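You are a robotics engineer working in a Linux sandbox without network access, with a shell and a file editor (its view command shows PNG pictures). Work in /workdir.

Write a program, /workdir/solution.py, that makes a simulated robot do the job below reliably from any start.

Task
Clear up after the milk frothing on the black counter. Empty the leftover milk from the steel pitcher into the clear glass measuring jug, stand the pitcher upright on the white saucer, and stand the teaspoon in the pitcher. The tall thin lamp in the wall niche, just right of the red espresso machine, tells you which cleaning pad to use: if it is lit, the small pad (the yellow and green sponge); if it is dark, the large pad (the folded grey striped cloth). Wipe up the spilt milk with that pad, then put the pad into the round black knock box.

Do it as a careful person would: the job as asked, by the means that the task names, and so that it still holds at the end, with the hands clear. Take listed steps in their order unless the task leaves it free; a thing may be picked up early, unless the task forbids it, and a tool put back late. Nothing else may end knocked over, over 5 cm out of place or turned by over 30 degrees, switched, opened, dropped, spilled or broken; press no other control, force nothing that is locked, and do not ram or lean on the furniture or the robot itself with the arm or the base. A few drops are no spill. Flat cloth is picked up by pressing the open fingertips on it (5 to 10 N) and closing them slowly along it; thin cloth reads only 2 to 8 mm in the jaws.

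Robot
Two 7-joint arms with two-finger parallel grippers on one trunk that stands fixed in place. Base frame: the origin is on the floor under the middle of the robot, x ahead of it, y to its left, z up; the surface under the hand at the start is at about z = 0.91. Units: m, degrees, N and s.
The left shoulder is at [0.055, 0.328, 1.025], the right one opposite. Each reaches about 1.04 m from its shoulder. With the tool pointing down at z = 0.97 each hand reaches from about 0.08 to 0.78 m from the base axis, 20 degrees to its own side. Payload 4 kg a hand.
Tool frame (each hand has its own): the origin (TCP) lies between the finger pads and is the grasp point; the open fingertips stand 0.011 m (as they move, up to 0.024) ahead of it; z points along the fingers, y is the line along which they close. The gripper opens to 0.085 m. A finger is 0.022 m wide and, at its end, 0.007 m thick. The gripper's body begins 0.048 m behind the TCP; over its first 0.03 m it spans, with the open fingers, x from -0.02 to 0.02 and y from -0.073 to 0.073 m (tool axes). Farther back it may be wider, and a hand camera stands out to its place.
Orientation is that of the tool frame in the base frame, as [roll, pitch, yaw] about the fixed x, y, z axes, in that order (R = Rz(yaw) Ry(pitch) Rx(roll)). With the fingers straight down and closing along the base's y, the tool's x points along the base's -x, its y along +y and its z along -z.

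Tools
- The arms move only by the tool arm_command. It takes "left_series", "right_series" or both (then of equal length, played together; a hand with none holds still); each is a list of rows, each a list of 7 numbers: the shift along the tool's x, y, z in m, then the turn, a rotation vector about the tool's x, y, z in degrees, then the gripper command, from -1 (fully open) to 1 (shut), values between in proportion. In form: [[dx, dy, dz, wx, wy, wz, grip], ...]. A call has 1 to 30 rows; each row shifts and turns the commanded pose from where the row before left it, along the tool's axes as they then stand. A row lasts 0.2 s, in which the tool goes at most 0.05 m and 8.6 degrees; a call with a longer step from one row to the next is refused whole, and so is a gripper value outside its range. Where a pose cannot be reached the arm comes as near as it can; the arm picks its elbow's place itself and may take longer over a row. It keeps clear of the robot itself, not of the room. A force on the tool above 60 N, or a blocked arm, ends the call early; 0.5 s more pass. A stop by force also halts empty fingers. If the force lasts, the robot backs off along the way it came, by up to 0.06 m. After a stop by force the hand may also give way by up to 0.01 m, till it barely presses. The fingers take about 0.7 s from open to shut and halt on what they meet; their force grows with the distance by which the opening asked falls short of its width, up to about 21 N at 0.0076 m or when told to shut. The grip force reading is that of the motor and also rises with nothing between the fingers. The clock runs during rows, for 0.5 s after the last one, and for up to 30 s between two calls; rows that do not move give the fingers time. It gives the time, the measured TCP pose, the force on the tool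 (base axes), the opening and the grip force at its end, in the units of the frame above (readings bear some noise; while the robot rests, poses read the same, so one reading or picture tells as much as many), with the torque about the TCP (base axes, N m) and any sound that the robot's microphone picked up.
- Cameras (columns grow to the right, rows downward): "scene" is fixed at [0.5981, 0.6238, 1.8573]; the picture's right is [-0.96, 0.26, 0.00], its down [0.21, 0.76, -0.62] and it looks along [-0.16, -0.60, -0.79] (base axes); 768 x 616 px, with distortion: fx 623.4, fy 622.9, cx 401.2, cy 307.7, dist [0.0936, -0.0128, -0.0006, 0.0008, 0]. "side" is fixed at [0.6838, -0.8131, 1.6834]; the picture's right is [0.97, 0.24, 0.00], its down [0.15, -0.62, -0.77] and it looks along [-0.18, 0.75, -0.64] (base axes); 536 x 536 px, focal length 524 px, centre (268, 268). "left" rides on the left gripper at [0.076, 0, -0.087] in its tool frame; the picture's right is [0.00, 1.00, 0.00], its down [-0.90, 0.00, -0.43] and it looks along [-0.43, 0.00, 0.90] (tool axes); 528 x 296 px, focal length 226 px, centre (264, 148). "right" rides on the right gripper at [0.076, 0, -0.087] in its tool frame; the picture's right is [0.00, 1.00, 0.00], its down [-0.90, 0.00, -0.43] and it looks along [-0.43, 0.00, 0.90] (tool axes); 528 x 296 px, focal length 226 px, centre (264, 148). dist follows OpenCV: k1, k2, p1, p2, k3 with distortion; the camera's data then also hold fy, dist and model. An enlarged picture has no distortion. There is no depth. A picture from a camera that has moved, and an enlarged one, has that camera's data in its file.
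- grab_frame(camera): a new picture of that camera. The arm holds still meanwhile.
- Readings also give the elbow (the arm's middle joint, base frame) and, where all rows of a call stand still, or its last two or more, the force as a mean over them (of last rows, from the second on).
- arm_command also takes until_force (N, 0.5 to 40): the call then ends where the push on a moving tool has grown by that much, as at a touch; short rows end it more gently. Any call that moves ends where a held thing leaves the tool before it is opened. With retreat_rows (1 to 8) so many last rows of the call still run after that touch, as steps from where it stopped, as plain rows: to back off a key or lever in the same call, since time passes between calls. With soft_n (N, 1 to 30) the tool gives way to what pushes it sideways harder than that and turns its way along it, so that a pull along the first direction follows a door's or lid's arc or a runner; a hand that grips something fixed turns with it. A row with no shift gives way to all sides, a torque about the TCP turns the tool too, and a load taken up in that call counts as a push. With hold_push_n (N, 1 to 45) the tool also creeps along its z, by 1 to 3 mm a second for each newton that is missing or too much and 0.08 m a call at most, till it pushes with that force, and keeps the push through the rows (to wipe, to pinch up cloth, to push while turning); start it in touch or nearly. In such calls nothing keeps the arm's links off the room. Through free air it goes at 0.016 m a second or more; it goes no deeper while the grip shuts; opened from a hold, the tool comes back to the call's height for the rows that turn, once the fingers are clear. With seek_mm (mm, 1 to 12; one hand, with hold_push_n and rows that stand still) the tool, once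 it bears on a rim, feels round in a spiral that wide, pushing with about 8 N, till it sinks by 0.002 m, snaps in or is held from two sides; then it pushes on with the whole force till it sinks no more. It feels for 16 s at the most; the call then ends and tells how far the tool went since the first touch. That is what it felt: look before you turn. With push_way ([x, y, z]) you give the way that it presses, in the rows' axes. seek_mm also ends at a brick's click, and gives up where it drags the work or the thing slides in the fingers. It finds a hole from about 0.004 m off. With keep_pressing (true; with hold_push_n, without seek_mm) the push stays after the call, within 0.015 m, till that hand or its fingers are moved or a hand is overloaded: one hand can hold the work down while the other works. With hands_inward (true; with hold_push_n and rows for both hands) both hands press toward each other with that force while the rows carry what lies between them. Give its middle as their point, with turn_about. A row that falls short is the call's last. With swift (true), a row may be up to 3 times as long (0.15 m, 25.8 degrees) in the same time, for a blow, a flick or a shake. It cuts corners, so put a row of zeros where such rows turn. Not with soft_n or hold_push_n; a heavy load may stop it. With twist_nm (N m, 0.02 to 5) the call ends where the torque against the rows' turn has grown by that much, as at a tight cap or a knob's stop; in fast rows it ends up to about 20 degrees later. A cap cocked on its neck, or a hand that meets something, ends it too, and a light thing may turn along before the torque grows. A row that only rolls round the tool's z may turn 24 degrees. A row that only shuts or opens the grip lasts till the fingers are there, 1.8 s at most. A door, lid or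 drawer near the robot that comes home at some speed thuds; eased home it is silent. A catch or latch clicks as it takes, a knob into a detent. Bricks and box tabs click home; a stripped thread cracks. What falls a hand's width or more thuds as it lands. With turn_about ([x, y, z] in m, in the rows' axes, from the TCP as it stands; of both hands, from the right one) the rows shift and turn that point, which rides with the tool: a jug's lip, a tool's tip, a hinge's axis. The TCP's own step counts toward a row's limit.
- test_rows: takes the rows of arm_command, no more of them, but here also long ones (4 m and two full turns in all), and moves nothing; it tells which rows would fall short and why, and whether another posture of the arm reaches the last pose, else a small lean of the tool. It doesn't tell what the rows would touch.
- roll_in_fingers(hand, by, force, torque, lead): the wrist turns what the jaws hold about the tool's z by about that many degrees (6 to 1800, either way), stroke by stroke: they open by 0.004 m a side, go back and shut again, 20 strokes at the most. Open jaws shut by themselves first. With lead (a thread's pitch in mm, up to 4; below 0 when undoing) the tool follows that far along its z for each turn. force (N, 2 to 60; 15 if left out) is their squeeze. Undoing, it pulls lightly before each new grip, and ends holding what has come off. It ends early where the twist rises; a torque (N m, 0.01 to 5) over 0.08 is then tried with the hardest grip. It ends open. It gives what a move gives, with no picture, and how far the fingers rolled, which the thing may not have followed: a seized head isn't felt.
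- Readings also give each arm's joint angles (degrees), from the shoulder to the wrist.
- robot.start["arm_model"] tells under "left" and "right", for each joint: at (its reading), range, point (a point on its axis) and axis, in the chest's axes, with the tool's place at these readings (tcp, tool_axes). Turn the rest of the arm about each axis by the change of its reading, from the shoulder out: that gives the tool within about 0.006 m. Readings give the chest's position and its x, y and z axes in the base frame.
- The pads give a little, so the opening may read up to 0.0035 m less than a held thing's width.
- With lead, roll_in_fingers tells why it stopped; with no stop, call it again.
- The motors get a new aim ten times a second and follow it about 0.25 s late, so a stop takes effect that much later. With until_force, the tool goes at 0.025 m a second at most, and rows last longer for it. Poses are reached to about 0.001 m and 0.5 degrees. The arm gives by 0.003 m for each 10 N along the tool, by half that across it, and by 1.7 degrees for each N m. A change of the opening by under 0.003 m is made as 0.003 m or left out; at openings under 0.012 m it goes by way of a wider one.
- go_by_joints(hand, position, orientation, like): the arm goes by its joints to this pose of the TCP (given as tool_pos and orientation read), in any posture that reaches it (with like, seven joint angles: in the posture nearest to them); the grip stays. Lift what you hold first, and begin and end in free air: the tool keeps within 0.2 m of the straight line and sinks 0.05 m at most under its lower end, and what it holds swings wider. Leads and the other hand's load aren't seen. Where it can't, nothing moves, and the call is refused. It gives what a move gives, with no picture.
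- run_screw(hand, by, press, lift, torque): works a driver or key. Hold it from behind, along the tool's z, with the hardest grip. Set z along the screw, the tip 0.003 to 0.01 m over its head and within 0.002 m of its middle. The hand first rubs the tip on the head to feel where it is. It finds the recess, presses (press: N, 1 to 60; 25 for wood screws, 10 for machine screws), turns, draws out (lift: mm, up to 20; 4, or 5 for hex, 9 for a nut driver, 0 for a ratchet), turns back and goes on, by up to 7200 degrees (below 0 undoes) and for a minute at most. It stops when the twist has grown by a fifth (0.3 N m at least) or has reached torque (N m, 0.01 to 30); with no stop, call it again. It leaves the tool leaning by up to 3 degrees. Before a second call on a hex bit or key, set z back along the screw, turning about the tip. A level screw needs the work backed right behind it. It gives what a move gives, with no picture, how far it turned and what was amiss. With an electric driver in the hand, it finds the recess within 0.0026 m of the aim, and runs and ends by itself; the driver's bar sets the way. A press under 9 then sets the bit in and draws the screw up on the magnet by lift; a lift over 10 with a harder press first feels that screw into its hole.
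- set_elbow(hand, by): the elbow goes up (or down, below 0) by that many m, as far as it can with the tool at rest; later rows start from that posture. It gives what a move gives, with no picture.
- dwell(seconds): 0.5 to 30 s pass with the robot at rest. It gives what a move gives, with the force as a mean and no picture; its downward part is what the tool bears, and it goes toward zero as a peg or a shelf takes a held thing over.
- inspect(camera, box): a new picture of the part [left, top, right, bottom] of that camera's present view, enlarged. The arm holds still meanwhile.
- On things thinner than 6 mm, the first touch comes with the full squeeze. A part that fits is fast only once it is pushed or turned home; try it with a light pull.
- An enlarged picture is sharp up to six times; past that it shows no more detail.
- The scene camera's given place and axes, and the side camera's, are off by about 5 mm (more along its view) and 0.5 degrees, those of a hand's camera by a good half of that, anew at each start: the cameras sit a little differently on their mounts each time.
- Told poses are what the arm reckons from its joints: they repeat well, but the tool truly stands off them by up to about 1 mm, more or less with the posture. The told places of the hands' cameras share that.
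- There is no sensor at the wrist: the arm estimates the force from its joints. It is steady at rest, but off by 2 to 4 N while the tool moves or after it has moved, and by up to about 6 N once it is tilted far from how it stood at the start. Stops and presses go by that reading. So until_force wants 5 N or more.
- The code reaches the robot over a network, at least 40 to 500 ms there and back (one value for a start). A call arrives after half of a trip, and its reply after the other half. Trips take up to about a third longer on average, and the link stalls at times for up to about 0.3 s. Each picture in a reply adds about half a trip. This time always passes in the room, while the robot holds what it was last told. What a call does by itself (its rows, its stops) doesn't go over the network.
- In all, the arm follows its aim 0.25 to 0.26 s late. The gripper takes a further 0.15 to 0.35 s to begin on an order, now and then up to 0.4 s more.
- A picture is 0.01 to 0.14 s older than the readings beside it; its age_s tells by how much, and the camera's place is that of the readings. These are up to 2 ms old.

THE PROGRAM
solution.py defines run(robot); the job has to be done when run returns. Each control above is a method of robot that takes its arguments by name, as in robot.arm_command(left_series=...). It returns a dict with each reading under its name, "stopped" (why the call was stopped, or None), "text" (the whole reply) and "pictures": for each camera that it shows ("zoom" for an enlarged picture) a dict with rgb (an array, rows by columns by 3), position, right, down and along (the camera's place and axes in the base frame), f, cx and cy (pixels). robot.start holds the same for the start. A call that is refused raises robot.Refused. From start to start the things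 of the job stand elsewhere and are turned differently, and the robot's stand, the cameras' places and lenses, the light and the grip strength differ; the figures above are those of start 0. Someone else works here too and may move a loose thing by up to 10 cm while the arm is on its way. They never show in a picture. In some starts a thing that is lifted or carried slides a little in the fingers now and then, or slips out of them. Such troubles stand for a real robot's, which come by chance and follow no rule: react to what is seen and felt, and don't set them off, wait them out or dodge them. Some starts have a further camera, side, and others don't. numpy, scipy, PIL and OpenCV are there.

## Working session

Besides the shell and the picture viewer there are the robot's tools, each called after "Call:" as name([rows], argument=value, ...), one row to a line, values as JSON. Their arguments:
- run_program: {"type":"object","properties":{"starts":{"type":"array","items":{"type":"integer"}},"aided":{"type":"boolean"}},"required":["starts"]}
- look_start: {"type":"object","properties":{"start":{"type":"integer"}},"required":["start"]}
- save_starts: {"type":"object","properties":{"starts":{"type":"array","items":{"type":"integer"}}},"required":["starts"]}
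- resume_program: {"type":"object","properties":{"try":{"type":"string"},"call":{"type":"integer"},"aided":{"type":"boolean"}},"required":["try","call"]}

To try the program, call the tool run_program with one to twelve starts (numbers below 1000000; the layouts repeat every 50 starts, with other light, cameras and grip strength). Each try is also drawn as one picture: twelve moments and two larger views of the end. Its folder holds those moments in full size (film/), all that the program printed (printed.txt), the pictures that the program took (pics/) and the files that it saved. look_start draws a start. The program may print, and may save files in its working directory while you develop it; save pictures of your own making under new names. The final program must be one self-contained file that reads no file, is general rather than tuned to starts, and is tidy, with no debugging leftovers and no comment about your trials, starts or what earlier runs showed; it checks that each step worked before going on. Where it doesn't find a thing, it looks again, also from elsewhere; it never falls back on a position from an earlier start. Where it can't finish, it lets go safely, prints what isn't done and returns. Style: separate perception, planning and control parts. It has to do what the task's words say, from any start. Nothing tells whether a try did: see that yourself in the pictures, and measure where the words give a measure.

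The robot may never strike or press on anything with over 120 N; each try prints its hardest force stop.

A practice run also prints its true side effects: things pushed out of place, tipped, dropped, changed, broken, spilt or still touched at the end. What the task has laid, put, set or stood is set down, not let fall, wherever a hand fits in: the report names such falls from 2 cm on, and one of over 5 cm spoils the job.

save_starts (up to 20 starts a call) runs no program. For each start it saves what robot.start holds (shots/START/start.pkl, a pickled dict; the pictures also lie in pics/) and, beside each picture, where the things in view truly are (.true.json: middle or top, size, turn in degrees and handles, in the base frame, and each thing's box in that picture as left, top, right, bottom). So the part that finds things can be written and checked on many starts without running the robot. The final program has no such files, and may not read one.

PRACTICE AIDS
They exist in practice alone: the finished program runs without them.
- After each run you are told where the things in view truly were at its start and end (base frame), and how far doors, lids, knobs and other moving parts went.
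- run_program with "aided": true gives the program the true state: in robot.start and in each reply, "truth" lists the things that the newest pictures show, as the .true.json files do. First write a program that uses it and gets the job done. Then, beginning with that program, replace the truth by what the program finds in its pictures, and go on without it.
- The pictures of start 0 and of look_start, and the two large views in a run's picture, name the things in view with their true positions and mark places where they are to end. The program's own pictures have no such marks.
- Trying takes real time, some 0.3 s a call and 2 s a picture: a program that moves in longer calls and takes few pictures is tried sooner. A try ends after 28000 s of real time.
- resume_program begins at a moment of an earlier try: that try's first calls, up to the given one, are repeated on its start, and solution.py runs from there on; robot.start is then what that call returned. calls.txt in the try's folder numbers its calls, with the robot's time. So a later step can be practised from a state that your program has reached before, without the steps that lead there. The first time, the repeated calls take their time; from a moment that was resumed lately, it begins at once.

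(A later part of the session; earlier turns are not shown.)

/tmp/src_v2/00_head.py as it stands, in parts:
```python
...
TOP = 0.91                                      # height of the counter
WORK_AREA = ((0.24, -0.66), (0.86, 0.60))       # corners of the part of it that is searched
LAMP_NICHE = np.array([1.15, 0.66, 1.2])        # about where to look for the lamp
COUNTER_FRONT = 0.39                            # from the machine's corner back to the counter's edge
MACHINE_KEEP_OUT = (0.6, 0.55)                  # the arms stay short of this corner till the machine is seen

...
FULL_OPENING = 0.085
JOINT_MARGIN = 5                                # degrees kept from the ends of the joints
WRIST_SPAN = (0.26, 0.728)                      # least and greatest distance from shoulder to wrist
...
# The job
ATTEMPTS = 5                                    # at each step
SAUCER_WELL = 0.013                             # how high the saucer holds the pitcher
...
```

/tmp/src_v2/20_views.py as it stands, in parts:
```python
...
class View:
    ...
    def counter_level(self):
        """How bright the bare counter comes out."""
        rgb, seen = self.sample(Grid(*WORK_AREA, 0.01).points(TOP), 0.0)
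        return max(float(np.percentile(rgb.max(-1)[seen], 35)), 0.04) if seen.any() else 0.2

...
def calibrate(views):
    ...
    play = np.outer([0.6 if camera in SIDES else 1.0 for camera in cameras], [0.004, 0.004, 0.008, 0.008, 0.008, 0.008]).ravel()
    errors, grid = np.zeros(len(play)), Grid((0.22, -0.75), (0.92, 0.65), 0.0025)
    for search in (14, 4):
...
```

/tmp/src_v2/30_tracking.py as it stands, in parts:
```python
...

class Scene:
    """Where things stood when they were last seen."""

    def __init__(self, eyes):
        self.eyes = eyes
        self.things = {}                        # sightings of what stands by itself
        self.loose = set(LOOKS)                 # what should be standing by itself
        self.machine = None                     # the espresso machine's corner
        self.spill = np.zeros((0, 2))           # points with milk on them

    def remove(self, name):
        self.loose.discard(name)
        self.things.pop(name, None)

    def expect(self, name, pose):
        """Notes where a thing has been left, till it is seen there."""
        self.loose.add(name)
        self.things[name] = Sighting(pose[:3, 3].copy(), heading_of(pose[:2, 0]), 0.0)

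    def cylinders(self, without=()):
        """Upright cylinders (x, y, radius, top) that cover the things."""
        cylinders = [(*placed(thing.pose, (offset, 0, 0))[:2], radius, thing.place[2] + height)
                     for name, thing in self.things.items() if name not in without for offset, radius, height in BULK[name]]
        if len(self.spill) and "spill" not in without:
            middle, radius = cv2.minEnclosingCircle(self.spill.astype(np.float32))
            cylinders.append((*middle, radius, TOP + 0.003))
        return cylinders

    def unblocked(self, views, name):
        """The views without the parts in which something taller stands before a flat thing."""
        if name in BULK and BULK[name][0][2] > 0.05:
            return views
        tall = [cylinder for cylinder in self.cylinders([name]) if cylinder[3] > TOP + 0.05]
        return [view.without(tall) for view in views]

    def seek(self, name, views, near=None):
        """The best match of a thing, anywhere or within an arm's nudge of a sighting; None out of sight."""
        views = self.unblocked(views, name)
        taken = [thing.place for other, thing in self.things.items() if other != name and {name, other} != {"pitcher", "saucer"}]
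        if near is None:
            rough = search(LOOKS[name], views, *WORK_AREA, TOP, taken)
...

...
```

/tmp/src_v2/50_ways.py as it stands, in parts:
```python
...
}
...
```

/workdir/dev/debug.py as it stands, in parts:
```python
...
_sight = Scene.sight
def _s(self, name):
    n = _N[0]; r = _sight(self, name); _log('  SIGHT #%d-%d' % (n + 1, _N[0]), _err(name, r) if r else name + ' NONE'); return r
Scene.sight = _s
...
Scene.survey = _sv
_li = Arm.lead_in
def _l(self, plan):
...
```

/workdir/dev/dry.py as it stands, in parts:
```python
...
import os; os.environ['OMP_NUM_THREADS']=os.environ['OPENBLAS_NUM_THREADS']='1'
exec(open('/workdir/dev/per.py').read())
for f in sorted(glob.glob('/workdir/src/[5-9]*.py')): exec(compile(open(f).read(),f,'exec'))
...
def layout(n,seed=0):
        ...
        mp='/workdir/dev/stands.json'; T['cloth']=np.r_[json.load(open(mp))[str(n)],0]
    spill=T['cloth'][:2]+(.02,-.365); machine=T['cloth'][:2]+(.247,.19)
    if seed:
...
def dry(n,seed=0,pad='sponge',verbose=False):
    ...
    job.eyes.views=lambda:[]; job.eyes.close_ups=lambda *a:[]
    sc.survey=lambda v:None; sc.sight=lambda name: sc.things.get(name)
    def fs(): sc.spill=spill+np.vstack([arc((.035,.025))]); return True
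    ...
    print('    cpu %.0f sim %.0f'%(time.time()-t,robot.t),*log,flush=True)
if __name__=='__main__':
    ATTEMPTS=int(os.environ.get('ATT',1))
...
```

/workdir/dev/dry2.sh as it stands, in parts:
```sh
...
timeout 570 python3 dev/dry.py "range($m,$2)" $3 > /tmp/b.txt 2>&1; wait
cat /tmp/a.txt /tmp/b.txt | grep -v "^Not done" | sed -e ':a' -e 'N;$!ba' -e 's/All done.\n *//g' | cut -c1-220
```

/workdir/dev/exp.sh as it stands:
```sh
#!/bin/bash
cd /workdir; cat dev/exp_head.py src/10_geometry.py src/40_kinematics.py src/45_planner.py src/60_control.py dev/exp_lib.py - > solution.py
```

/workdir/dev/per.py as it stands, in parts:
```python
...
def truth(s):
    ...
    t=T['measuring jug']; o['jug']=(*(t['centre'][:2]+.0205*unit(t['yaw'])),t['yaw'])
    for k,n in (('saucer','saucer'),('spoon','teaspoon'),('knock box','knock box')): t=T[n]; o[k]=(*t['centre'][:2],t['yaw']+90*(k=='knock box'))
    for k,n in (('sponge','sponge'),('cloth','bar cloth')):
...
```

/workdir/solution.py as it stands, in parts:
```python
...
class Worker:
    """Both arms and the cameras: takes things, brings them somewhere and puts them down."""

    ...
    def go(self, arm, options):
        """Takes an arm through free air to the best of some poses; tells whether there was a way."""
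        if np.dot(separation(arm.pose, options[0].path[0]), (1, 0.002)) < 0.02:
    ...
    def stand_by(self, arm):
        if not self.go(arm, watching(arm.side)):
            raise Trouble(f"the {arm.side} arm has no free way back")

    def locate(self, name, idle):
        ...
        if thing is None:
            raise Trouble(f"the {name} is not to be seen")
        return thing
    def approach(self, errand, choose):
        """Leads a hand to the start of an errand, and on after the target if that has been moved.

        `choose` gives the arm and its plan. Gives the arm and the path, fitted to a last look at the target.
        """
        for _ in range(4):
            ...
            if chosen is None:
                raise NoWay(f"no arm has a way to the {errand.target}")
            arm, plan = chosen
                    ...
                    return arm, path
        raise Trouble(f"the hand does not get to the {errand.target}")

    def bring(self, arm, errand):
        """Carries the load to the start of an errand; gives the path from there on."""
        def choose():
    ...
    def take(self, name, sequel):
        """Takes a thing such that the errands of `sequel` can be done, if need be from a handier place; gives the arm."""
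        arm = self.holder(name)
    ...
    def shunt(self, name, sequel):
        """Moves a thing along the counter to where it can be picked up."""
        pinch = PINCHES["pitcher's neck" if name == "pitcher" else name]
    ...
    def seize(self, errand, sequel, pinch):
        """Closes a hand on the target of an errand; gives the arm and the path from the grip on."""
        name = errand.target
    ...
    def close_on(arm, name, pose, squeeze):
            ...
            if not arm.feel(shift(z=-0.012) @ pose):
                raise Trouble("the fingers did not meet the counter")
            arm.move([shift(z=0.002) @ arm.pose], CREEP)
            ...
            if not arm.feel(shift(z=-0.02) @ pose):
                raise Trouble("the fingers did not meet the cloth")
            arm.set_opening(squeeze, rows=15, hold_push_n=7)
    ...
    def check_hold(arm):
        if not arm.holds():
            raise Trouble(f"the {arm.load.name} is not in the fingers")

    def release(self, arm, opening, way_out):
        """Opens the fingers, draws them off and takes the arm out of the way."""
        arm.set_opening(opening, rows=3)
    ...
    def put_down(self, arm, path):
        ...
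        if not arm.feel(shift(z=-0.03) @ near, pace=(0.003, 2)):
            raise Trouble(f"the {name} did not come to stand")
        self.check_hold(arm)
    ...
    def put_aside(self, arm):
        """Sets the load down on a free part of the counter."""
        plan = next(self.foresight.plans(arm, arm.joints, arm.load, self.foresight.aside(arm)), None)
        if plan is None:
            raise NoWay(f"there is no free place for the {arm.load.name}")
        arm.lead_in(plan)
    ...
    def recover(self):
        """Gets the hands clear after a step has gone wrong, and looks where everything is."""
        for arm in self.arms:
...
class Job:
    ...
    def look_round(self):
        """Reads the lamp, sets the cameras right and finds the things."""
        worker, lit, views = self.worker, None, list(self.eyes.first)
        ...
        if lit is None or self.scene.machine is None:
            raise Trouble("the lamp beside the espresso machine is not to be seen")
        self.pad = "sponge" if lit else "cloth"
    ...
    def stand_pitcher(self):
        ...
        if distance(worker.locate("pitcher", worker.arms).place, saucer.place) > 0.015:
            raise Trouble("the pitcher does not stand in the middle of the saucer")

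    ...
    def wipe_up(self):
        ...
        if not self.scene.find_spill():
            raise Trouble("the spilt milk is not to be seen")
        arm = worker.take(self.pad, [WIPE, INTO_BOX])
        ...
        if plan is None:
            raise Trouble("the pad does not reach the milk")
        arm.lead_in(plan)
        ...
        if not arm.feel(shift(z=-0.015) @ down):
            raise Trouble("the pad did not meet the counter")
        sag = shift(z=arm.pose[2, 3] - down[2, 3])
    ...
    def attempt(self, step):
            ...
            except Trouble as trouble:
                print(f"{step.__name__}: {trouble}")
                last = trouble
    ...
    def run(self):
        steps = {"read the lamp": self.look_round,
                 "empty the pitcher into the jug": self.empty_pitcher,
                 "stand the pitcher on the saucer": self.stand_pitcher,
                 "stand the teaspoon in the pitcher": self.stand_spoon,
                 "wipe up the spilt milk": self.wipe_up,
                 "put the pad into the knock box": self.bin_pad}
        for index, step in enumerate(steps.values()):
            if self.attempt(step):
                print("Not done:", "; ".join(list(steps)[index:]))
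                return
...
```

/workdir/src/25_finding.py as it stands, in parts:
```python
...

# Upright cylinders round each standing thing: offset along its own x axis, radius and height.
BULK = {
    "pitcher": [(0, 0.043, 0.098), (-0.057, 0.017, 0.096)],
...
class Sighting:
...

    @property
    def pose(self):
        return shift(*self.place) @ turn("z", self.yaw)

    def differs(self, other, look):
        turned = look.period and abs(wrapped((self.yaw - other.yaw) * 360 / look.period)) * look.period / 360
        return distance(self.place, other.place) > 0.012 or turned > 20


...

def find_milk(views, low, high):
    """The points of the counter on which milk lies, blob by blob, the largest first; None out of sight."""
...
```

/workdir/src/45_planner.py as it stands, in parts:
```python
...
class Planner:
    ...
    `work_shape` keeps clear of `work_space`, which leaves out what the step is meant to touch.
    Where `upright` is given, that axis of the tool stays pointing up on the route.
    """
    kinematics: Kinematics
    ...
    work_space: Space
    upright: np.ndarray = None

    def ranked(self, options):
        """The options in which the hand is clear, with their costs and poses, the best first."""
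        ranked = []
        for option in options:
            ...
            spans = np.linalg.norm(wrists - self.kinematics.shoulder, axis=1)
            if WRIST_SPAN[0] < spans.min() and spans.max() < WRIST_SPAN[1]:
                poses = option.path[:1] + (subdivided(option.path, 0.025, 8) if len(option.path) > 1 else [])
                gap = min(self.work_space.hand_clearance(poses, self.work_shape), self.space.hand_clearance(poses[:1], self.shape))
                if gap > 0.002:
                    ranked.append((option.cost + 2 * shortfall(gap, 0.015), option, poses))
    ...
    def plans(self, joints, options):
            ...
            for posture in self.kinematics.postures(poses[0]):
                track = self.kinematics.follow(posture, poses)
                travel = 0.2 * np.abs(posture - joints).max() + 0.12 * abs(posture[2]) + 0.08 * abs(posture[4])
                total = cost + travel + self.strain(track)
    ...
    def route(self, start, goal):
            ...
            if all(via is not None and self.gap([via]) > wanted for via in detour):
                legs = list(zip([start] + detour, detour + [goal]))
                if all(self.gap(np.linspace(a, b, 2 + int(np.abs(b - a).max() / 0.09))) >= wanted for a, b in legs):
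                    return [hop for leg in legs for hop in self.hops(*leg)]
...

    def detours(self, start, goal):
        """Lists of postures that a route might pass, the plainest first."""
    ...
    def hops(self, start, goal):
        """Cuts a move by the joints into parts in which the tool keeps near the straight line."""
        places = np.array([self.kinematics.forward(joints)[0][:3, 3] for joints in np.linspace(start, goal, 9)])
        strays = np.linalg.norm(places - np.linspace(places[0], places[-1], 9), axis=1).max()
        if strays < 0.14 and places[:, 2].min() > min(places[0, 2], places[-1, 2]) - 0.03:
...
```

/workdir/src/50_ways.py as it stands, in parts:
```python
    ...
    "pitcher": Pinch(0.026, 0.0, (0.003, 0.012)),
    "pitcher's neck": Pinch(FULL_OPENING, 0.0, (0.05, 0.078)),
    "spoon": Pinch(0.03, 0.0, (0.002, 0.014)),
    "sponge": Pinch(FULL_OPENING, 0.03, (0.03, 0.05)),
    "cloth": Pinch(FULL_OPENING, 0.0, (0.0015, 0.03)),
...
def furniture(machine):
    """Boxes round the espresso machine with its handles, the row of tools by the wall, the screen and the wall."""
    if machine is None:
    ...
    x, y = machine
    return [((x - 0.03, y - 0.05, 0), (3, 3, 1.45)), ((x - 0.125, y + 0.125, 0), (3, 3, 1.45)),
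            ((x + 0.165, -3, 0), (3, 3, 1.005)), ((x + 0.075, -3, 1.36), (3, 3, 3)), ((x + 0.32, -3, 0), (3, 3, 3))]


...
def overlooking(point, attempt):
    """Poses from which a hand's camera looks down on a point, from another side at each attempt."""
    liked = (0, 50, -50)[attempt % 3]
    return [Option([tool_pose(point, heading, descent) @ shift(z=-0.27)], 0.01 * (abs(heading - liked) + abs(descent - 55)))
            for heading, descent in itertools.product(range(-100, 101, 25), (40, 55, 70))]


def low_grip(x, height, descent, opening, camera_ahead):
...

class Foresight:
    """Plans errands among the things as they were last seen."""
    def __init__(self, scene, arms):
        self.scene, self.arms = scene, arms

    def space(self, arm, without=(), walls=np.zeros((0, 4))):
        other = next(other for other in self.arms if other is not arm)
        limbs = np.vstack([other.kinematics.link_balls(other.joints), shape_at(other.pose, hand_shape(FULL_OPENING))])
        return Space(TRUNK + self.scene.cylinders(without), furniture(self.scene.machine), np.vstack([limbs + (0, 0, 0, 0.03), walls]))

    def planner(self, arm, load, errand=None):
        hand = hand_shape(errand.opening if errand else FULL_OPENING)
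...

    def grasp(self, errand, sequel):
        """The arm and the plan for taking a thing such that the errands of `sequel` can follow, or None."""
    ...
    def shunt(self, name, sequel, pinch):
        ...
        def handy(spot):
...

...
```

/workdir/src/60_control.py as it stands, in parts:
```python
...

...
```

```bash
cd /workdir && python3 - <<'E'
def sub(p,pairs):
    s=open(p).read()
    for a,b in pairs:
        assert s.count(a)==1,(p,a[:60],s.count(a)); s=s.replace(a,b)
    open(p,'w').write(s)
def cut(p,a,b,new):
    s=open(p).read(); i=s.index(a); j=s.index(b,i) if b else len(s); open(p,'w').write(s[:i]+new+s[j:])

sub('src/25_finding.py',[
('''    def differs(self, other, look):
        turned = look.period and abs(wrapped((self.yaw - other.yaw) * 360 / look.period)) * look.period / 360
        return distance(self.place, other.place) > 0.012 or turned > 20
''','''    def is_near(self, other):
        return other is not None and distance(self.place, other.place) < 0.012

    def agrees_with(self, other, look):
        turned = look.period and abs(wrapped((self.yaw - other.yaw) * 360 / look.period)) * look.period / 360
        return self.is_near(other) and turned < 20
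'''),
('''def find_milk(''','''def pinpoint(look, views, rough, known):
    """An exact sighting at a rough one's place, however it is turned; in doubt, the known heading stands."""
    turned = search(look, views, rough.place[:2] - 0.01, rough.place[:2] + 0.01, rough.place[2])
    found = turned and refine(look, views, turned)
    if found and found.is_near(known):
        kept = refine(look, views, replace(found, yaw=known.yaw))
        if kept.score > found.score - 0.025:
            return kept
    return found


def find_milk('''),
])
cut('src/30_tracking.py','class Scene:',None,'''class Scene:
    """Where things stood when they were last seen."""

    def __init__(self, eyes):
        self.eyes = eyes
        self.things = {}                        # sightings of what stands by itself
        self.loose = set(LOOKS)                 # what should be standing by itself
        self.stowed = set()                     # what has been let go inside another thing
        self.machine = None                     # the espresso machine's corner
        self.spill = np.zeros((0, 2))           # points with milk on them

    def remove(self, name):
        self.loose.discard(name)
        self.things.pop(name, None)

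    def expect(self, name, pose):
        """Notes that a thing has been left at or below a pose, till it is seen there."""
        self.loose.add(name)
        self.stowed.discard(name)
        self.things[name] = Sighting(self.standing(name, pose[:2, 3]), heading_of(pose[:2, 0]), 0.0)

    def standing(self, name, place):
        """Where the foot of a thing is that stands at a place: on the counter or in the saucer."""
        saucer = self.things.get("saucer")
        raised = name == "pitcher" and saucer and distance(place, saucer.place) < 0.025
        return np.r_[place[:2], TOP + SAUCER_WELL if raised else TOP]

    def open_counter(self):
        """The corners of the part of the counter on which the things of the job may stand."""
        return self.machine + OPEN_COUNTER[0], self.machine + OPEN_COUNTER[1]

    def cylinders(self, without=()):
        """Upright cylinders (x, y, radius, top) that cover the things."""
        cylinders = [(*placed(thing.pose, (offset, 0, 0))[:2], radius, thing.place[2] + height)
                     for name, thing in self.things.items() if name not in without for offset, radius, height in BULK[name]]
        if "spoon" in self.stowed and "pitcher" not in without:
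            cylinders.append((*self.things["pitcher"].place[:2], 0.05, TOP + 0.16))
        if len(self.spill) and "spill" not in without:
            middle, radius = cv2.minEnclosingCircle(self.spill.astype(np.float32))
            cylinders.append((*middle, radius, TOP + 0.003))
        return cylinders

    def partners(self, name):
        """A thing, and what may stand on or under it."""
        return ("pitcher", "saucer") if name in ("pitcher", "saucer") else (name,)

    def unblocked(self, views, name):
        """The views without the parts in which something taller stands before a flat thing."""
        if BULK[name][0][2] > 0.05:
            return views
        tall = [cylinder for cylinder in self.cylinders(self.partners(name)) if cylinder[3] > TOP + 0.05]
        return [view.without(tall) for view in views]

    def seek(self, name, views, near=None):
        """The best match of a thing, anywhere or within a nudge of a sighting; None out of sight."""
        views = self.unblocked(views, name)
        taken = [thing.place for other, thing in self.things.items() if other not in self.partners(name)]
        if near is None:
            rough = search(LOOKS[name], views, *self.open_counter(), TOP, taken)
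        else:
            rough = search(LOOKS[name], views, near.place[:2] - 0.125, near.place[:2] + 0.125, near.place[2], taken)
        return rough and refine(LOOKS[name], views, replace(rough, place=self.standing(name, rough.place)))

    def survey(self, views):
        """Finds what has not been found yet, and follows what is no longer at its place."""
        for name in sorted(self.loose, key=list(LOOKS).index):
            look, known = LOOKS[name], self.things.get(name)
            if known and max(view.sight_of(known.place, look.size) for view in self.unblocked(views, name)) < 0.6:
                continue
            found = self.seek(name, views, known)
            if found and found.score >= look.enough and not found.is_near(known):
                self.things[name] = found

    def sight(self, name, near=None):
        """Looks round, and then closely at one thing; gives its sighting, or None.

        A weaker match will do where it only bears out the place at which the thing was before.
        """
        views, look, known = self.eyes.views(), LOOKS[name], self.things.get(name)
        self.survey(views)
        rough = self.seek(name, views, near)
        if rough is None:
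            return None
        middle = rough.place + (0, 0, 0.8 * BULK[name][0][2])
        close = self.eyes.close_ups(self.unblocked(views, name), middle, look.size)
        found = pinpoint(look, self.unblocked(close, name), rough, known)
        if found is None or found.score < look.enough * (0.7 if found.is_near(known) else 1):
            return None
        self.things[name] = found
        return found

    def has_moved(self, name):
        """Whether a thing now shows at another place than before."""
        known = self.things[name]
        found = self.sight(name, known)
        return found is not None and not found.is_near(known)

    def shows_inside(self, name, tint, height, radius, share):
        """Whether a share of the disc at a height within a vessel shows a tint."""
        centre = self.things[name].place + (0, 0, height)
        return tint_share(self.eyes.close_ups(self.eyes.views(), centre, radius), tint, centre, radius) > share

    def find_spill(self):
        """Looks for the largest patch of milk on the open counter; tells whether there is one."""
        views = [view.without(self.cylinders(["spill"])) for view in self.eyes.views()]
        low, high = self.open_counter()
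        blobs = [blob for blob in find_milk(views, low, high - 0.05) or [] if len(blob) > 100]
        if blobs:
            self.spill = blobs[0]
        return bool(blobs)

    def is_wiped(self):
        """Looks closely at where the milk was; tells whether that place is in sight and clean."""
        middle, things = np.r_[self.spill.mean(0), TOP], self.cylinders(["spill"])
        views = self.eyes.close_ups([view.without(things) for view in self.eyes.views()], middle, 0.06)
        views = [view.without(things) for view in views]
        if max((view.sight_of(middle, 0.05) for view in views), default=0) < 0.7:
            return False
        return all(len(blob) < 20 for blob in find_milk(views, self.spill.min(0) - 0.02, self.spill.max(0) + 0.02))


''')
sub('src/00_head.py',[
('''WORK_AREA = ((0.24, -0.66), (0.86, 0.60))       # corners of the part of it that is searched
''','''COUNTER = ((0.24, -0.70), (0.88, 0.60))         # about where its corners are, as far as the cameras see it
'''),
('''COUNTER_FRONT = 0.39                            # from the machine's corner back to the counter's edge
''','''OPEN_COUNTER = ((-0.39, -1.35), (0.16, 0.0))    # the corners of its free part, from the machine's corner
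'''),
('''JOINT_MARGIN = 5 ''','''HAND_CAMERA = (0.076, 0, -0.087)                # in the tool's axes
JOINT_MARGIN = 5 '''),
])
sub('src/20_views.py',[('Grid(*WORK_AREA, 0.01)','Grid(*COUNTER, 0.01)'),('Grid((0.22, -0.75), (0.92, 0.65), 0.0025)','Grid(np.subtract(COUNTER[0], 0.03), np.add(COUNTER[1], 0.04), 0.0025)')])
sub('src/45_planner.py',[
('''    Where `upright` is given, that axis of the tool stays pointing up on the route.
''','''    Where `upright` is given, that axis of the tool stays pointing up on the route. The route is at most
    `detour` longer than the straight line. The path stays feasible if it turns out to lie off by `reserve`.
'''),
('''    upright: np.ndarray = None

''','''    upright: np.ndarray
    detour: float
    reserve: float

'''),
('''            if WRIST_SPAN[0] < spans.min() and spans.max() < WRIST_SPAN[1]:''','''            if WRIST_SPAN[0] < spans.min() and spans.max() < WRIST_SPAN[1] - self.reserve:'''),
('''                if gap > 0.002:''','''                if gap > 0.002 + self.reserve / 8:'''),
('''                track = self.kinematics.follow(posture, poses)
''','''                track = self.kinematics.follow(posture, poses, JOINT_MARGIN + 300 * self.reserve)
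'''),
('''                legs = list(zip([start] + detour, detour + [goal]))
                if all(self.gap(''','''                legs = list(zip([start] + detour, detour + [goal]))
                if self.excess(legs) < self.detour and all(self.gap('''),
('''    def detours(self''','''    def places(self, start, goal):
        """Where the tool passes as the joints go evenly from one posture to another."""
        return np.array([self.kinematics.forward(joints)[0][:3, 3] for joints in np.linspace(start, goal, 9)])

    def excess(self, legs):
        """By how much the tool's way over some legs is longer than the straight line."""
        places = np.vstack([self.places(*leg) for leg in legs])
        return np.linalg.norm(np.diff(places, axis=0), axis=1).sum() - np.linalg.norm(places[-1] - places[0])

    def detours(self'''),
('''        places = np.array([self.kinematics.forward(joints)[0][:3, 3] for joints in np.linspace(start, goal, 9)])
        strays''','''        places = self.places(start, goal)
        strays'''),
('''                if self.excess(legs) < self.detour and all(self.gap(np.linspace(a, b, 2 + int(np.abs(b - a).max() / 0.09))) >= wanted for a, b in legs):
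''','''                tracks = (np.linspace(a, b, 2 + int(np.abs(b - a).max() / 0.09)) for a, b in legs)
                if self.excess(legs) < self.detour and all(self.gap(track) >= wanted for track in tracks):
'''),
])
sub('src/50_ways.py',[
('"sponge": Pinch(FULL_OPENING, 0.03, (0.03, 0.05)),','"sponge": Pinch(FULL_OPENING, 0.03, (0.012, 0.05)),'),
('''    """Boxes round the espresso machine with its handles, the row of tools by the wall, the screen and the wall."""''',
 '''    """Boxes round the espresso machine, its handles and its steam wand, the tools by the wall, the screen and the wall."""'''),
('''((x - 0.125, y + 0.125, 0), (3, 3, 1.45)),
''','''((x - 0.125, y + 0.125, 0), (3, 3, 1.45)),
            ((x - 0.01, y - 0.105, 1.105), (x + 0.05, y, 1.25)),
'''),
('''    """Poses from which a hand's camera looks down on a point, from another side at each attempt."""
    liked = (0, 50, -50)[attempt % 3]
    return [Option([tool_pose(point, heading, descent) @ shift(z=-0.27)], 0.01 * (abs(heading - liked) + abs(descent - 55)))
            for heading, descent in itertools.product(range(-100, 101, 25), (40, 55, 70))]
''','''    """Poses from which a hand's camera looks down on a point, from another side at each attempt."""
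    liked = (30, -60)[attempt % 2] * np.sign(point[1])
    for heading, descent, span in itertools.product(range(-100, 101, 20), (25, 40, 55, 70), (0.27, 0.42, 0.58)):
        cost = 0.006 * abs(heading - liked) + 0.01 * abs(descent - 55) + span
        yield Option([tool_pose(point, heading, descent) @ shift(z=-span)], cost)
'''),
('''        self.scene, self.arms = scene, arms

''','''        self.scene, self.arms = scene, arms
        self.reserve = 0.008                    # for what may turn out otherwise by the time of a later errand

'''),
('''        limbs = np.vstack([other.kinematics.link_balls(other.joints), shape_at(other.pose, hand_shape(FULL_OPENING))])
''','''        limbs = np.vstack([other.kinematics.link_balls(other.joints), shape_at(other.pose, laden(other.load, FULL_OPENING))])
'''),
('''class Foresight:''','''def laden(load, opening):
    """A hand and what it holds, as balls in the tool's axes."""
    return np.vstack([hand_shape(opening), load.balls]) if load else hand_shape(opening)


class Foresight:'''),
('''        edge = self.scene.machine[0] - COUNTER_FRONT
''','''        edge = self.scene.open_counter()[0][0]
'''),
])
cut('src/50_ways.py','    def planner(self, arm, load','    def grasp(self','''    def planner(self, arm, load, errand=None, reserve=0.0):
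        opening, contact = (errand.opening, errand.contact) if errand else (FULL_OPENING, None)
        shape, carried = laden(load, opening if load else FULL_OPENING), [load.name] if load else []
        space = self.space(arm, carried)
        if contact == "touch":
            work = laden(load, opening), self.space(arm, carried + [errand.target])
        elif contact == "into":
            walls = shape_at(self.scene.things[errand.target].pose, WALLS[errand.target])
            work = hand_shape(opening), self.space(arm, carried + [errand.target], walls)
        else:
            work = shape, space
        upright = load.grip[2, :3] if load and load.name == "pitcher" else None
        return Planner(arm.kinematics, shape, space, *work, upright, 0.45 if load else 1.2, reserve)

    def plans(self, arm, joints, load, errand, reserve=0.0):
        place = self.scene.spill if errand is WIPE else self.scene.things.get(errand.target)
        return self.planner(arm, load, errand, reserve).plans(joints, errand.ways(place, load and load.grip))

    def cost_after(self, arm, joints, load, errands):
        """The cost of doing errands one after another; infinite where one of them cannot be done."""
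        cost = 0.0
        for errand in errands:
            plan = next(self.plans(arm, joints, load, errand, self.reserve), None)
            if plan is None:
                return np.inf
            cost, joints = cost + plan.cost, plan.end
        return cost

    def viewpoints(self, arm, point, attempt):
        """Poses that overlook a point; those in which nothing stands in the line of sight are liked best."""
        space, options = self.space(arm), list(overlooking(point, attempt))
        for option in options:
            line = np.linspace(placed(option.path[0], HAND_CAMERA), point, 20)
            line = line[np.linalg.norm(line - point, axis=1) > 0.15]
            option.cost += shortfall(space.clearance(np.c_[line, np.zeros(len(line))]), 0.03)
        return options

''')
sub('src/50_ways.py',[('''            scene = copy.copy(self.scene)
            scene.things = {**scene.things, name: spot}
            return Foresight(scene, self.arms).grasp(fetching''','''            later = copy.copy(self)
            later.scene = copy.copy(self.scene)
            later.scene.things = {**self.scene.things, name: spot}
            return later.grasp(fetching''')])
sub('src/60_control.py',[('''        trail, self.trail = self.trail, []
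        if trail:
            here = np.argmin([np.dot(separation(self.pose, pose), (1, 0.002)) for pose in trail])
            self.move(trail[max(here - 1, 0)::-1], GENTLE)
''','''        if self.trail:
            here = np.argmin([np.dot(separation(self.pose, pose), (1, 0.002)) for pose in self.trail])
            trail, self.trail = self.trail[max(here - 1, 0)::-1], []
            self.move(trail, GENTLE)
''')])
E
cat > src/70_job.py <<'E'
class Worker:
    """Both arms and the cameras: takes things, brings them somewhere and puts them down."""

    def __init__(self, robot):
        self.link = Link(robot)
        self.left, self.right = self.arms = [Arm(self.link, side) for side in SIDES]
        self.eyes = Eyes(self.link, self.arms)
        self.scene = Scene(self.eyes)
        self.foresight = Foresight(self.scene, self.arms)

    def holder(self, name):
        return next((arm for arm in self.arms if arm.load and arm.load.name == name), None)

    def others(self, arm):
        return [other for other in self.arms if other is not arm]

    def go(self, arm, options):
        """Takes an arm through free air to the best of some poses; tells whether there was a way."""
        if np.dot(separation(arm.pose, options[0].path[0]), (1, 0.002)) < 0.02:
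            return True
        plan = self.foresight.planner(arm, arm.load).plan(arm.joints, options)
        if plan:
            arm.lead_in(plan)
        return plan is not None

    def stand_by(self, arm):
        """Takes an arm out of the way, first straight up if it is hemmed in."""
        if not self.go(arm, watching(arm.side)):
            arm.move([shift(z=0.06) @ arm.pose], GENTLE)
            if not self.go(arm, watching(arm.side)):
                raise Trouble(f"the {arm.side} arm has no free way back")

    def look_for(self, look, points, idle):
        """What a look finds; where that is nothing, an idle arm's camera helps, over one point after another."""
        found = look()
        for attempt, point in enumerate(points):
            arm = nearest(idle, point)
            if not found and self.go(arm, self.foresight.viewpoints(arm, np.array(point), attempt)):
                found = look()
                self.stand_by(arm)
        return found

    def locate(self, name, idle):
        """Sights a thing, near where it was or else anywhere."""
        known = self.scene.things.get(name)
        found = known and self.look_for(lambda: self.scene.sight(name, known), [known.place] * 2, idle)
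        found = found or self.look_for(lambda: self.scene.sight(name), LOOKOUTS, idle)
        if not found:
            raise Trouble(f"the {name} is not to be seen")
        return found

    def approach(self, errand, choose):
        """Leads a hand to the start of an errand, and on after the target if that has been moved.

        `choose` gives the arm and its plan. Gives the arm and the path, fitted to a last look at the target.
        """
        for _ in range(4):
            before, chosen = self.scene.things[errand.target], choose()
            if chosen is None:
                raise NoWay(f"no arm has a way to the {errand.target}")
            arm, plan = chosen
            self.stand_by(*self.others(arm))
            arm.lead_in(plan)
            after = self.locate(errand.target, self.others(arm))
            if after.agrees_with(before, LOOKS[errand.target]):
                path = [after.pose @ np.linalg.inv(before.pose) @ pose for pose in plan.option.path]
                if self.foresight.planner(arm, arm.load, errand).can_follow(arm.joints, path):
                    return arm, path
        raise Trouble(f"the hand does not get to the {errand.target}")

    def bring(self, arm, errand):
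        """Carries the load to the start of an errand; gives the path from there on."""
        def choose():
            plan = next(self.foresight.plans(arm, arm.joints, arm.load, errand), None)
            return plan and (arm, plan)

        path = self.approach(errand, choose)[1]
        self.check_hold(arm)
        return path

    def take(self, name, sequel):
        """Takes a thing such that the errands of `sequel` can be done, if need be from a handier place; gives the arm."""
        arm = self.holder(name)
        if arm:
            return arm
        for needed in [name] + [errand.target for errand in sequel if errand is not WIPE]:
            if needed not in self.scene.things or not self.scene.things[needed].score:
                self.locate(needed, self.arms)
        try:
            return self.pick_up(name, sequel)
        except NoWay:
            self.shunt(name, sequel)
            return self.pick_up(name, sequel)

    def pick_up(self, name, sequel):
        arm, (_, lifted) = self.seize(fetching(name, grips(name)), sequel, PINCHES[name])
        arm.trail = []
        arm.move([lifted], GENTLE)
        self.check_hold(arm)
        return arm

    def shunt(self, name, sequel):
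        """Moves a thing along the counter to where it can be picked up."""
        pinch = PINCHES["pitcher's neck" if name == "pitcher" else name]
        arm, (_, *carry, away) = self.seize(self.foresight.shunt(name, sequel, pinch), [], pinch)
        arm.trail = []
        arm.move(carry, GENTLE)
        self.put_down(arm, (carry[-1], carry[-1], away))

    def seize(self, errand, sequel, pinch):
        """Closes a hand on the target of an errand; gives the arm and the path from the grip on."""
        name = errand.target
        arm, (start, pose, *rest) = self.approach(errand, lambda: self.foresight.grasp(errand, sequel))
        arm.trail = [start, pose]
        arm.move([start], GENTLE)
        arm.set_opening(pinch.spread)
        self.close_on(arm, name, pose, pinch.squeeze)
        arm.load = Load(name, np.linalg.inv(self.scene.things[name].pose) @ arm.pose, pinch)
        self.scene.remove(name)
        self.check_hold(arm)
        return arm, [pose, *rest]

    @staticmethod
    def close_on(arm, name, pose, squeeze):
        if name == "spoon":
            arm.move([shift(z=0.007) @ pose], GENTLE)
            if not arm.feel(shift(z=-0.012) @ pose):
                raise Trouble("the fingers did not meet the counter")
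            arm.move([shift(z=0.002) @ arm.pose], CREEP)
            arm.set_opening(squeeze, rows=3)
        elif name == "cloth":
            arm.move([shift(z=0.012) @ pose], GENTLE)
            if not arm.feel(shift(z=-0.02) @ pose):
                raise Trouble("the fingers did not meet the cloth")
            arm.set_opening(squeeze, rows=15, hold_push_n=7)
        else:
            arm.move([pose], GENTLE)
            arm.set_opening(squeeze, rows=3)

    @staticmethod
    def check_hold(arm):
        if not arm.holds():
            raise Trouble(f"the {arm.load.name} is not in the fingers")

    def check_place(self, name):
        if name and self.scene.has_moved(name):
            raise Trouble(f"the {name} has been moved")

    def release(self, arm, opening, way_out):
        """Opens the fingers, draws them off and takes the arm out of the way."""
        arm.set_opening(opening, rows=3)
        arm.load, arm.trail = None, [way_out, arm.pose]
        arm.back_out()
        arm.set_opening(FULL_OPENING)
        self.stand_by(arm)

    def put_down(self, arm, path, onto=None):
        """Lowers the load till it stands, on the counter or `onto` a thing, and lets go."""
        above, near, away = path
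        name, arm.trail = arm.load.name, [above, near]
        arm.move([above, shift(z=0.008) @ near], GENTLE)
        if not arm.feel(shift(z=-0.03) @ near, pace=(0.003, 2)):
            raise Trouble(f"the {name} did not come to stand")
        self.check_hold(arm)
        self.check_place(onto)
        self.scene.expect(name, arm.load_pose)
        self.release(arm, arm.load.pinch.spread, arm.pose @ np.linalg.inv(near) @ away)

    def put_aside(self, arm):
        """Sets the load down on a free part of the counter."""
        plan = next(self.foresight.plans(arm, arm.joints, arm.load, self.foresight.aside(arm)), None)
        if plan is None:
            raise NoWay(f"there is no free place for the {arm.load.name}")
        arm.lead_in(plan)
        self.put_down(arm, plan.option.path)

    def stow(self, name, errand):
        """Lowers a thing into the target of an errand and lets go of it there, unless that is done."""
        if name in self.scene.stowed:
            return
        arm = self.take(name, [errand])
        above, inside, away = self.bring(arm, errand)
        arm.trail = [above, inside]
        arm.move([above, between(above, inside, [0.15])[0]], GENTLE)
        arm.feel(inside)
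        if arm.holds():
            self.check_place(errand.target)
            if separation(arm.pose, inside)[0] > 0.015:
                raise Trouble(f"the {name} does not go into the {errand.target}")
        self.scene.stowed.add(name)
        self.release(arm, errand.opening, arm.pose @ np.linalg.inv(inside) @ away)

    def recover(self, keep_load):
        """Gets the hands clear after a step has gone wrong, and looks where everything is."""
        for arm in self.arms:
            if arm.load and not arm.holds():
                self.scene.expect(arm.load.name, arm.load_pose)
                arm.set_opening(arm.load.pinch.spread)
                arm.load = None
            arm.back_out()
            if arm.load and not (keep_load and arm.load.pinch is PINCHES[arm.load.name]):
                self.put_aside(arm)
            if not arm.load:
                arm.set_opening(FULL_OPENING)
                self.stand_by(arm)
        if self.scene.machine is not None:
            self.scene.survey(self.eyes.views())


# ---------------------------------------------------------------- the job

class Job:
    """The steps in their order. Each ends with a check, and can be taken up again after it has gone wrong."""

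    def __init__(self, robot):
        self.worker = Worker(robot)
        self.eyes, self.scene = self.worker.eyes, self.worker.scene
        self.pad = None

    def look_round(self):
        """Reads the lamp, sets the cameras right and finds the things."""
        worker, lit, views = self.worker, None, list(self.eyes.first)
        for attempt in range(3):
            if (lit is None or self.scene.machine is None) and worker.go(worker.left, facing_lamp(attempt)):
                views.append(self.eyes.view("left"))
                lit = read_lamp(self.eyes.close_up(views[-1], LAMP_NICHE, 0.22))
                self.scene.machine = find_machine(views[-1:])
        if lit is None or self.scene.machine is None:
            raise Trouble("the lamp beside the espresso machine is not to be seen")
        self.pad = "sponge" if lit else "cloth"
        for arm in worker.arms:
            worker.stand_by(arm)
        overview = self.eyes.views()
        self.eyes.mounts = calibrate(views + overview)
        self.scene.survey(overview)
        self.scene.find_spill()

    def empty_pitcher(self):
        worker = self.worker
        arm = worker.take("pitcher", [POUR, ONTO_SAUCER])
        arm.trail = worker.bring(arm, POUR)[:len(POUR_TILTS)]
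        arm.move(arm.trail[:4], GENTLE)
        worker.check_place("jug")
        arm.move(arm.trail[4:], (0.01, 2))
        worker.link.call("dwell", seconds=2.0)
        arm.back_out()
        worker.check_hold(arm)
        milky = functools.partial(self.scene.shows_inside, "jug", lightness, 0.012, 0.03, 0.25)
        if not worker.look_for(milky, [self.scene.things["jug"].place] * 2, worker.others(arm)):
            raise Trouble("no milk shows in the jug")

    def stand_pitcher(self):
        worker = self.worker
        arm = worker.take("pitcher", [ONTO_SAUCER])
        worker.put_down(arm, worker.bring(arm, ONTO_SAUCER), "saucer")
        saucer, pitcher = (worker.locate(name, worker.arms) for name in ("saucer", "pitcher"))
        if not pitcher.is_near(saucer):
            raise Trouble("the pitcher does not stand in the middle of the saucer")

    def stand_spoon(self):
        self.worker.stow("spoon", INTO_PITCHER)
        pitcher = self.worker.locate("pitcher", self.worker.arms)
        fallen = self.scene.sight("spoon", replace(pitcher, place=np.r_[pitcher.place[:2], TOP]))
        if fallen:
            self.scene.expect("spoon", fallen.pose)
            raise Trouble("the spoon lies beside the pitcher")

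    def wipe_up(self):
        worker = self.worker
        if not len(self.scene.spill) and not worker.look_for(self.scene.find_spill, LOOKOUTS, worker.arms):
            raise Trouble("the spilt milk is not to be seen")
        self.scene.find_spill()
        arm = worker.take(self.pad, [WIPE, INTO_BOX])
        self.scene.survey(self.eyes.views())
        plan = next(worker.foresight.plans(arm, arm.joints, arm.load, WIPE), None)
        if plan is None:
            raise NoWay("the pad does not reach the milk")
        arm.lead_in(plan)
        above, down, *strokes, lifted = plan.option.path
        arm.trail = [above, down]
        arm.move([above, shift(z=0.012) @ down], GENTLE)
        if not arm.feel(shift(z=-0.015) @ down):
            raise Trouble("the pad did not meet the counter")
        sag = shift(z=arm.pose[2, 3] - down[2, 3])
        arm.slide([sag @ pose for pose in strokes], 6)
        arm.trail = [lifted, down]
        arm.back_out()
        worker.check_hold(arm)
        if not worker.look_for(self.scene.is_wiped, [np.r_[self.scene.spill.mean(0), TOP]], worker.others(arm)):
            raise Trouble("milk is left on the counter")

    def bin_pad(self):
        worker = self.worker
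        worker.stow(self.pad, INTO_BOX)
        box = worker.locate("knock box", worker.arms)
        binned = functools.partial(self.scene.shows_inside, "knock box", PAD_TINTS[self.pad], 0.095, 0.062, 0.04)
        if not worker.look_for(binned, [box.place + (0, 0, 0.1)] * 2, worker.arms):
            self.scene.expect(self.pad, box.pose)
            raise Trouble(f"the {self.pad} does not show in the knock box")

    def attempt(self, step):
        """Tries a step till it has worked; tells whether it has."""
        troubles = []
        while len(troubles) < ATTEMPTS:
            try:
                if troubles:
                    self.worker.recover(keep_load=len(troubles) % 2 and not isinstance(troubles[-1], NoWay))
                step()
                return True
            except Trouble as trouble:
                print(f"{step.__name__}: {trouble}")
                troubles.append(trouble)
        return False

    def let_go(self):
        self.worker.recover(keep_load=False)

    def run(self):
        steps = {"read the lamp": self.look_round,
                 "empty the pitcher into the jug": self.empty_pitcher,
                 "stand the pitcher on the saucer": self.stand_pitcher,
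                 "stand the teaspoon in the pitcher": self.stand_spoon,
                 "wipe up the spilt milk": self.wipe_up,
                 "put the pad into the knock box": self.bin_pad}
        for index, step in enumerate(steps.values()):
            if not self.attempt(step):
                self.attempt(self.let_go)
                print("Not done:", "; ".join(list(steps)[index:]))
                return
        print("All done.")


def run(robot):
    Job(robot).run()
E
python3 - <<'E'
def sub(p,pairs):
    s=open(p).read()
    for a,b in pairs:
        assert s.count(a)==1,(p,a[:60],s.count(a)); s=s.replace(a,b)
    open(p,'w').write(s)
sub('/workdir/src/60_control.py',[('''    def holds(self):''','''    @property
    def load_pose(self):
        return self.pose @ np.linalg.inv(self.load.grip)

    def holds(self):''')])
sub('/workdir/src/00_head.py',[('''LAMP_NICHE =''','''LOOKOUTS = ((0.55, 0.25, TOP), (0.55, -0.3, TOP))   # where to look for what has not been seen
LAMP_NICHE ='''),('ATTEMPTS = 5 ','ATTEMPTS = 6 ')])
sub('/workdir/src/25_finding.py',[('''
# Upright cylinders round each''','''PAD_TINTS = {"sponge": yellowness, "cloth": lightness}

# Upright cylinders round each''')])
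sub('/workdir/dev/dry.py',[("sc.sight=lambda name: sc.things.get(name)","sc.is_wiped=lambda:True; sc.shows_inside=lambda *a:True\n    def sight(name,near=None):\n        t=sc.things.get(name)\n        if t: t.score=1.\n        return t\n    sc.sight=sight"),("machine=T['cloth'][:2]+(.247,.19)","machine=T['cloth'][:2]+(.255,.196)")])
sub('/workdir/dev/debug.py',[("def _s(self, name):\n    n = _N[0]; r = _sight(self, name)","def _s(self, name, near=None):\n    n = _N[0]; r = _sight(self, name, near)"),
("_li = Arm.lead_in","""_ts = tint_share
def tint_share(*a):
    r = _ts(*a); _log('  SHARE #%d' % _N[0], a[1].__name__, '%.2f' % r); return r
_iw = Scene.is_wiped
def _w(self):
    r = _iw(self); _log('  WIPED #%d' % _N[0], r); return r
Scene.is_wiped = _w
_fm = find_machine
def find_machine(v):
    r = _fm(v); _log('  MACHINE', r); return r
_li = Arm.lead_in""")])
E
dev/build.sh; cat dev/dry2.sh; python3 - <<'E'
exec(open('/workdir/dev/per.py').read())
for s in (0,1,2,3,4,5,6,7,8,9,12,21):
    V=tried(f'024_start{s}'); v=[x for x in V.span(1,6) if not x.zoom][0]; print(s,find_machine([v])-truth(s).get('cloth',(0,0))[:2],end=' ')
E
time python3 dev/dry.py "[5,7,8]"
```

```text
1794 solution.py
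#!/bin/bash
# dev/dry2.sh LO HI SEED : two halves in parallel, one line a start
cd /workdir; m=$(( ($1+$2)/2 ))
timeout 570 python3 dev/dry.py "range($1,$m)" $3 > /tmp/a.txt 2>&1 &
timeout 570 python3 dev/dry.py "range($m,$2)" $3 > /tmp/b.txt 2>&1; wait
cat /tmp/a.txt /tmp/b.txt | grep -v "^Not done" | sed -e ':a' -e 'N;$!ba' -e 's/All done.\n *//g' | cut -c1-220
0 [0.2548 0.1953] 1 [0.684 0.628] 2 [0.2508 0.1973] 3 [0.2488 0.1933] 4 [0.736 0.628] 5 [0.74  0.672] 6 [0.2488 0.1933] 7 [0.2548 0.1973] 8 [0.2428 0.1873] 9 [0.2488 0.1893] 12 [0.2528 0.1933] 21 [0.2488 0.1933] 5 0: All done.
    cpu 28 sim 170 r0.7/1 r0.5/1 r0.5/1 r0.2/1 r0.7/2 r0.7/2 r0.6/1 r2.7/2[0.9]
7 0: wipe_up: no arm has a way to the sponge
Not done: wipe up the spilt milk; put the pad into the knock box
    cpu 285 sim 138 r1.7/1[0.6] r0.8/1 r0.5/4 r0.4/1 r0.7/2
8 0: All done.
    cpu 14 sim 212 r0.3/1 r1.1/4 r0.4/2 r0.7/6 r0.5/1[0.2] r0.9/2 l0.9/1[0.4] l0.5/1 l1.2/2[0.4]
real	5m28.220s
user	5m16.215s
sys	0m7.219s
```

```bash
cd /workdir && cat > /tmp/a.py <<'E'
import sys; sys.argv=['x']
exec(open('/workdir/dev/dry.py').read().split("if __name__")[0])
def ways(box, grip):
    held = turn("y", 90) @ turn("z", 180 * (grip[0, 2] < 0)) @ shift(z=-0.0145) @ grip
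    for end, side, twist, sway, lean, depth in itertools.product((0, 180), (1, -1), (0,-14,14), (0, -12, 12,-24,24), (0, 12, 24), (0.008,.02,.032,.044)):
        gap = box.pose @ turn("z", 90 + end) @ shift(side * 0.031, 0, 0.105) @ turn("z",twist) @ turn("y", side * lean)
        above, inside = (gap @ shift(z=height) @ turn("x", sway) @ held for height in (0.09, -depth))
        yield Option([above, inside, above], 15 * (0.045 - depth) + 0.015 * abs(sway) + 0.008 * lean+.02*abs(twist),(end,side,twist,sway,lean,depth))
for n in (7,5):
    T,spill,machine=layout(n); robot=Fake(n); job=Job(robot); sc=job.scene; w=job.worker; sc.machine=machine
    for a in w.arms: w.stand_by(a)
    for k,v in T.items(): sc.things[k]=Sighting(np.r_[v[:2],TOP],v[2],1.)
    print(n,T['knock box'],T['sponge'])
    for arm in w.arms:
      for i,(g,c) in enumerate(grips('sponge')[:8]):
        L=Load('sponge',g); P=w.foresight.planner(arm,L,INTO_BOX,.008); o=list(ways(sc.things['knock box'],g)); R=P.ranked(o)
        p=P.plan(arm.joints,[r[1] for r in R]) if R else None
        if p: print(arm.side,i,'%.1f'%c,len(R),'%.2f'%p.cost,p.option.detail,'gap %.3f'%P.work_space.hand_clearance(subdivided(p.option.path,.02,8),P.work_shape))
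E
time python3 /tmp/a.py
```

```text
7 [ 0.713  0.505 31.   ] [   0.41      0.154  -178.7127]
5 [  0.8    0.24 160.  ] [  0.387    0.111  -99.6734]
real	0m15.639s
user	0m13.182s
sys	0m2.131s
```

```bash
cd /workdir && python3 - <<'E'
s=open('/tmp/a.py').read()
s=s[:s.index("        p=P.plan")]+'''        F=[(c+P.strain(P.kinematics.follow(q,poses,7.4)),o.detail,P.work_space.hand_clearance(poses,P.work_shape),P.space.hand_clearance(poses[:1],P.shape)) for c,o,poses in R[:25] for q in P.kinematics.postures(poses[0])]
        F=sorted(f for f in F if np.isfinite(f[0]))
        span=min(max(np.linalg.norm(placed(p,arm.kinematics.wrist)-arm.kinematics.shoulder) for p in x.path) for x in o)
        if span<.73: print(arm.side,i,'%.1f'%c,'span %.3f'%span,len(R),len(F),F and '%.2f %s gaps %.3f %.3f'%F[0])
'''
open('/tmp/a.py','w').write(s)
E
time python3 /tmp/a.py
```

```text
7 [ 0.713  0.505 31.   ] [   0.41      0.154  -178.7127]
left 0 0.0 span 0.531 0 0 []
left 1 0.2 span 0.531 0 0 []
left 2 0.2 span 0.527 0 0 []
left 3 0.4 span 0.527 0 0 []
left 4 0.4 span 0.531 0 0 []
left 5 0.6 span 0.531 0 0 []
left 6 0.6 span 0.542 0 0 []
left 7 0.8 span 0.542 0 0 []
5 [  0.8    0.24 160.  ] [  0.387    0.111  -99.6734]
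left 0 0.0 span 0.603 0 0 []
left 1 0.2 span 0.603 0 0 []
left 2 0.2 span 0.601 0 0 []
left 3 0.4 span 0.601 0 0 []
left 4 0.4 span 0.607 0 0 []
left 5 0.6 span 0.607 0 0 []
left 6 0.6 span 0.619 0 0 []
left 7 0.8 span 0.619 0 0 []
right 0 0.0 span 0.629 0 0 []
right 1 0.2 span 0.628 0 0 []
right 2 0.2 span 0.601 0 0 []
right 3 0.4 span 0.601 0 0 []
right 4 0.4 span 0.588 0 0 []
right 5 0.6 span 0.587 0 0 []
right 6 0.6 span 0.589 0 0 []
right 7 0.8 span 0.589 0 0 []
real	0m15.195s
user	0m12.959s
sys	0m2.104s
```

```bash
cd /workdir && python3 - <<'E'
s=open('/tmp/a.py').read()
s=s[:s.index("    for arm in w.arms:\n      for")]+'''    arm=w.left
    for i in (0,2,4):
        g=grips('sponge')[i][0]; L=Load('sponge',g); P=w.foresight.planner(arm,L,INTO_BOX,.008)
        for nm,o in (('new',list(ways(sc.things['knock box'],g))),('old',list(into_box(sc.things['knock box'],g)))):
            G=np.array([(max(np.linalg.norm(placed(p,arm.kinematics.wrist)-arm.kinematics.shoulder) for p in x.path),P.work_space.hand_clearance(x.path[:1]+subdivided(x.path,.025,8),P.work_shape),P.space.hand_clearance(x.path[:1],P.shape)) for x in o])
            ok=G[:,0]<.72; print(i,nm,ok.sum(),G[ok].max(0),np.minimum(G[ok,1],G[ok,2]).max())
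'''
open('/tmp/b.py','w').write(s)
E
time python3 /tmp/b.py; grep -h "PLAN" runs/024_start*/log.txt | awk '$9>1.02 || 1' | grep -E " 1\.0[0-9]+\]" | grep -vE "dsc (10|17|24|30) " | grep -E "cost [0-9.]+/(0\.[3-9]|1)" | cut -c1-75 | head
```

```text
7 [ 0.713  0.505 31.   ] [   0.41      0.154  -178.7127]
0 new 172 [ 0.7166 -0.0008  0.0164] -0.0008385762831512981
0 old 28 [ 0.7008 -0.0101 -0.0086] -0.01240430232062259
2 new 180 [ 0.7169 -0.0056  0.0161] -0.005555988376009455
2 old 42 [ 0.7137 -0.0103 -0.0091] -0.01240430232062259
4 new 200 [ 0.7161 -0.0066  0.006 ] -0.00663803736047142
4 old 56 [ 0.7157 -0.0109 -0.0099] -0.01240430232062259
5 [  0.8    0.24 160.  ] [  0.387    0.111  -99.6734]
0 new 60 [ 0.7192 -0.0006  0.0187] -0.0005670300658646328
  PLAN left cost 1.60/0.43 hd -67 dsc 45 cam -0.7 [0.745 0.24  1.021] [ -11
  PLAN left cost 1.04/0.67 hd 5 dsc 45 cam 0.7 [0.793 0.385 1.038] [-4 29  
  PLAN left cost 1.14/0.43 hd -75 dsc 45 cam 0.7 [0.677 0.287 1.022] [-28  
  PLAN left cost 1.61/0.65 hd -50 dsc 40 cam 0.8 [ 0.5   -0.236  1.097] [53
  PLAN left cost 1.63/0.65 hd -50 dsc 40 cam 0.8 [ 0.5   -0.236  1.097] [53
  PLAN left cost 1.05/0.67 hd 1 dsc 45 cam 0.7 [0.664 0.287 1.037] [  7  11
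  PLAN left cost 1.46/0.43 hd 106 dsc 45 cam -0.7 [0.623 0.49  1.022] [ 12 
  PLAN left cost 1.21/0.77 hd 20 dsc 37 cam -0.8 [0.54  0.265 1.033] [ 27  
  PLAN left cost 2.44/0.65 hd -50 dsc 40 cam 0.8 [ 0.417 -0.142  1.084] [ 3
  PLAN left cost 1.07/0.67 hd 9 dsc 45 cam -0.7 [0.763 0.379 1.037] [-20  2Traceback (most recent call last):
  File "/tmp/b.py", line 19, in <module>
    ok=G[:,0]<.72; print(i,nm,ok.sum(),G[ok].max(0),np.minimum(G[ok,1],G[ok,2]).max())
                                       ~~~~~~~~~^^^
    return umr_maximum(a, axis, None, out, keepdims, initial, where)
ValueError: zero-size array to reduction operation maximum which has no identity

real	0m15.916s
user	0m13.629s
sys	0m2.261s
```

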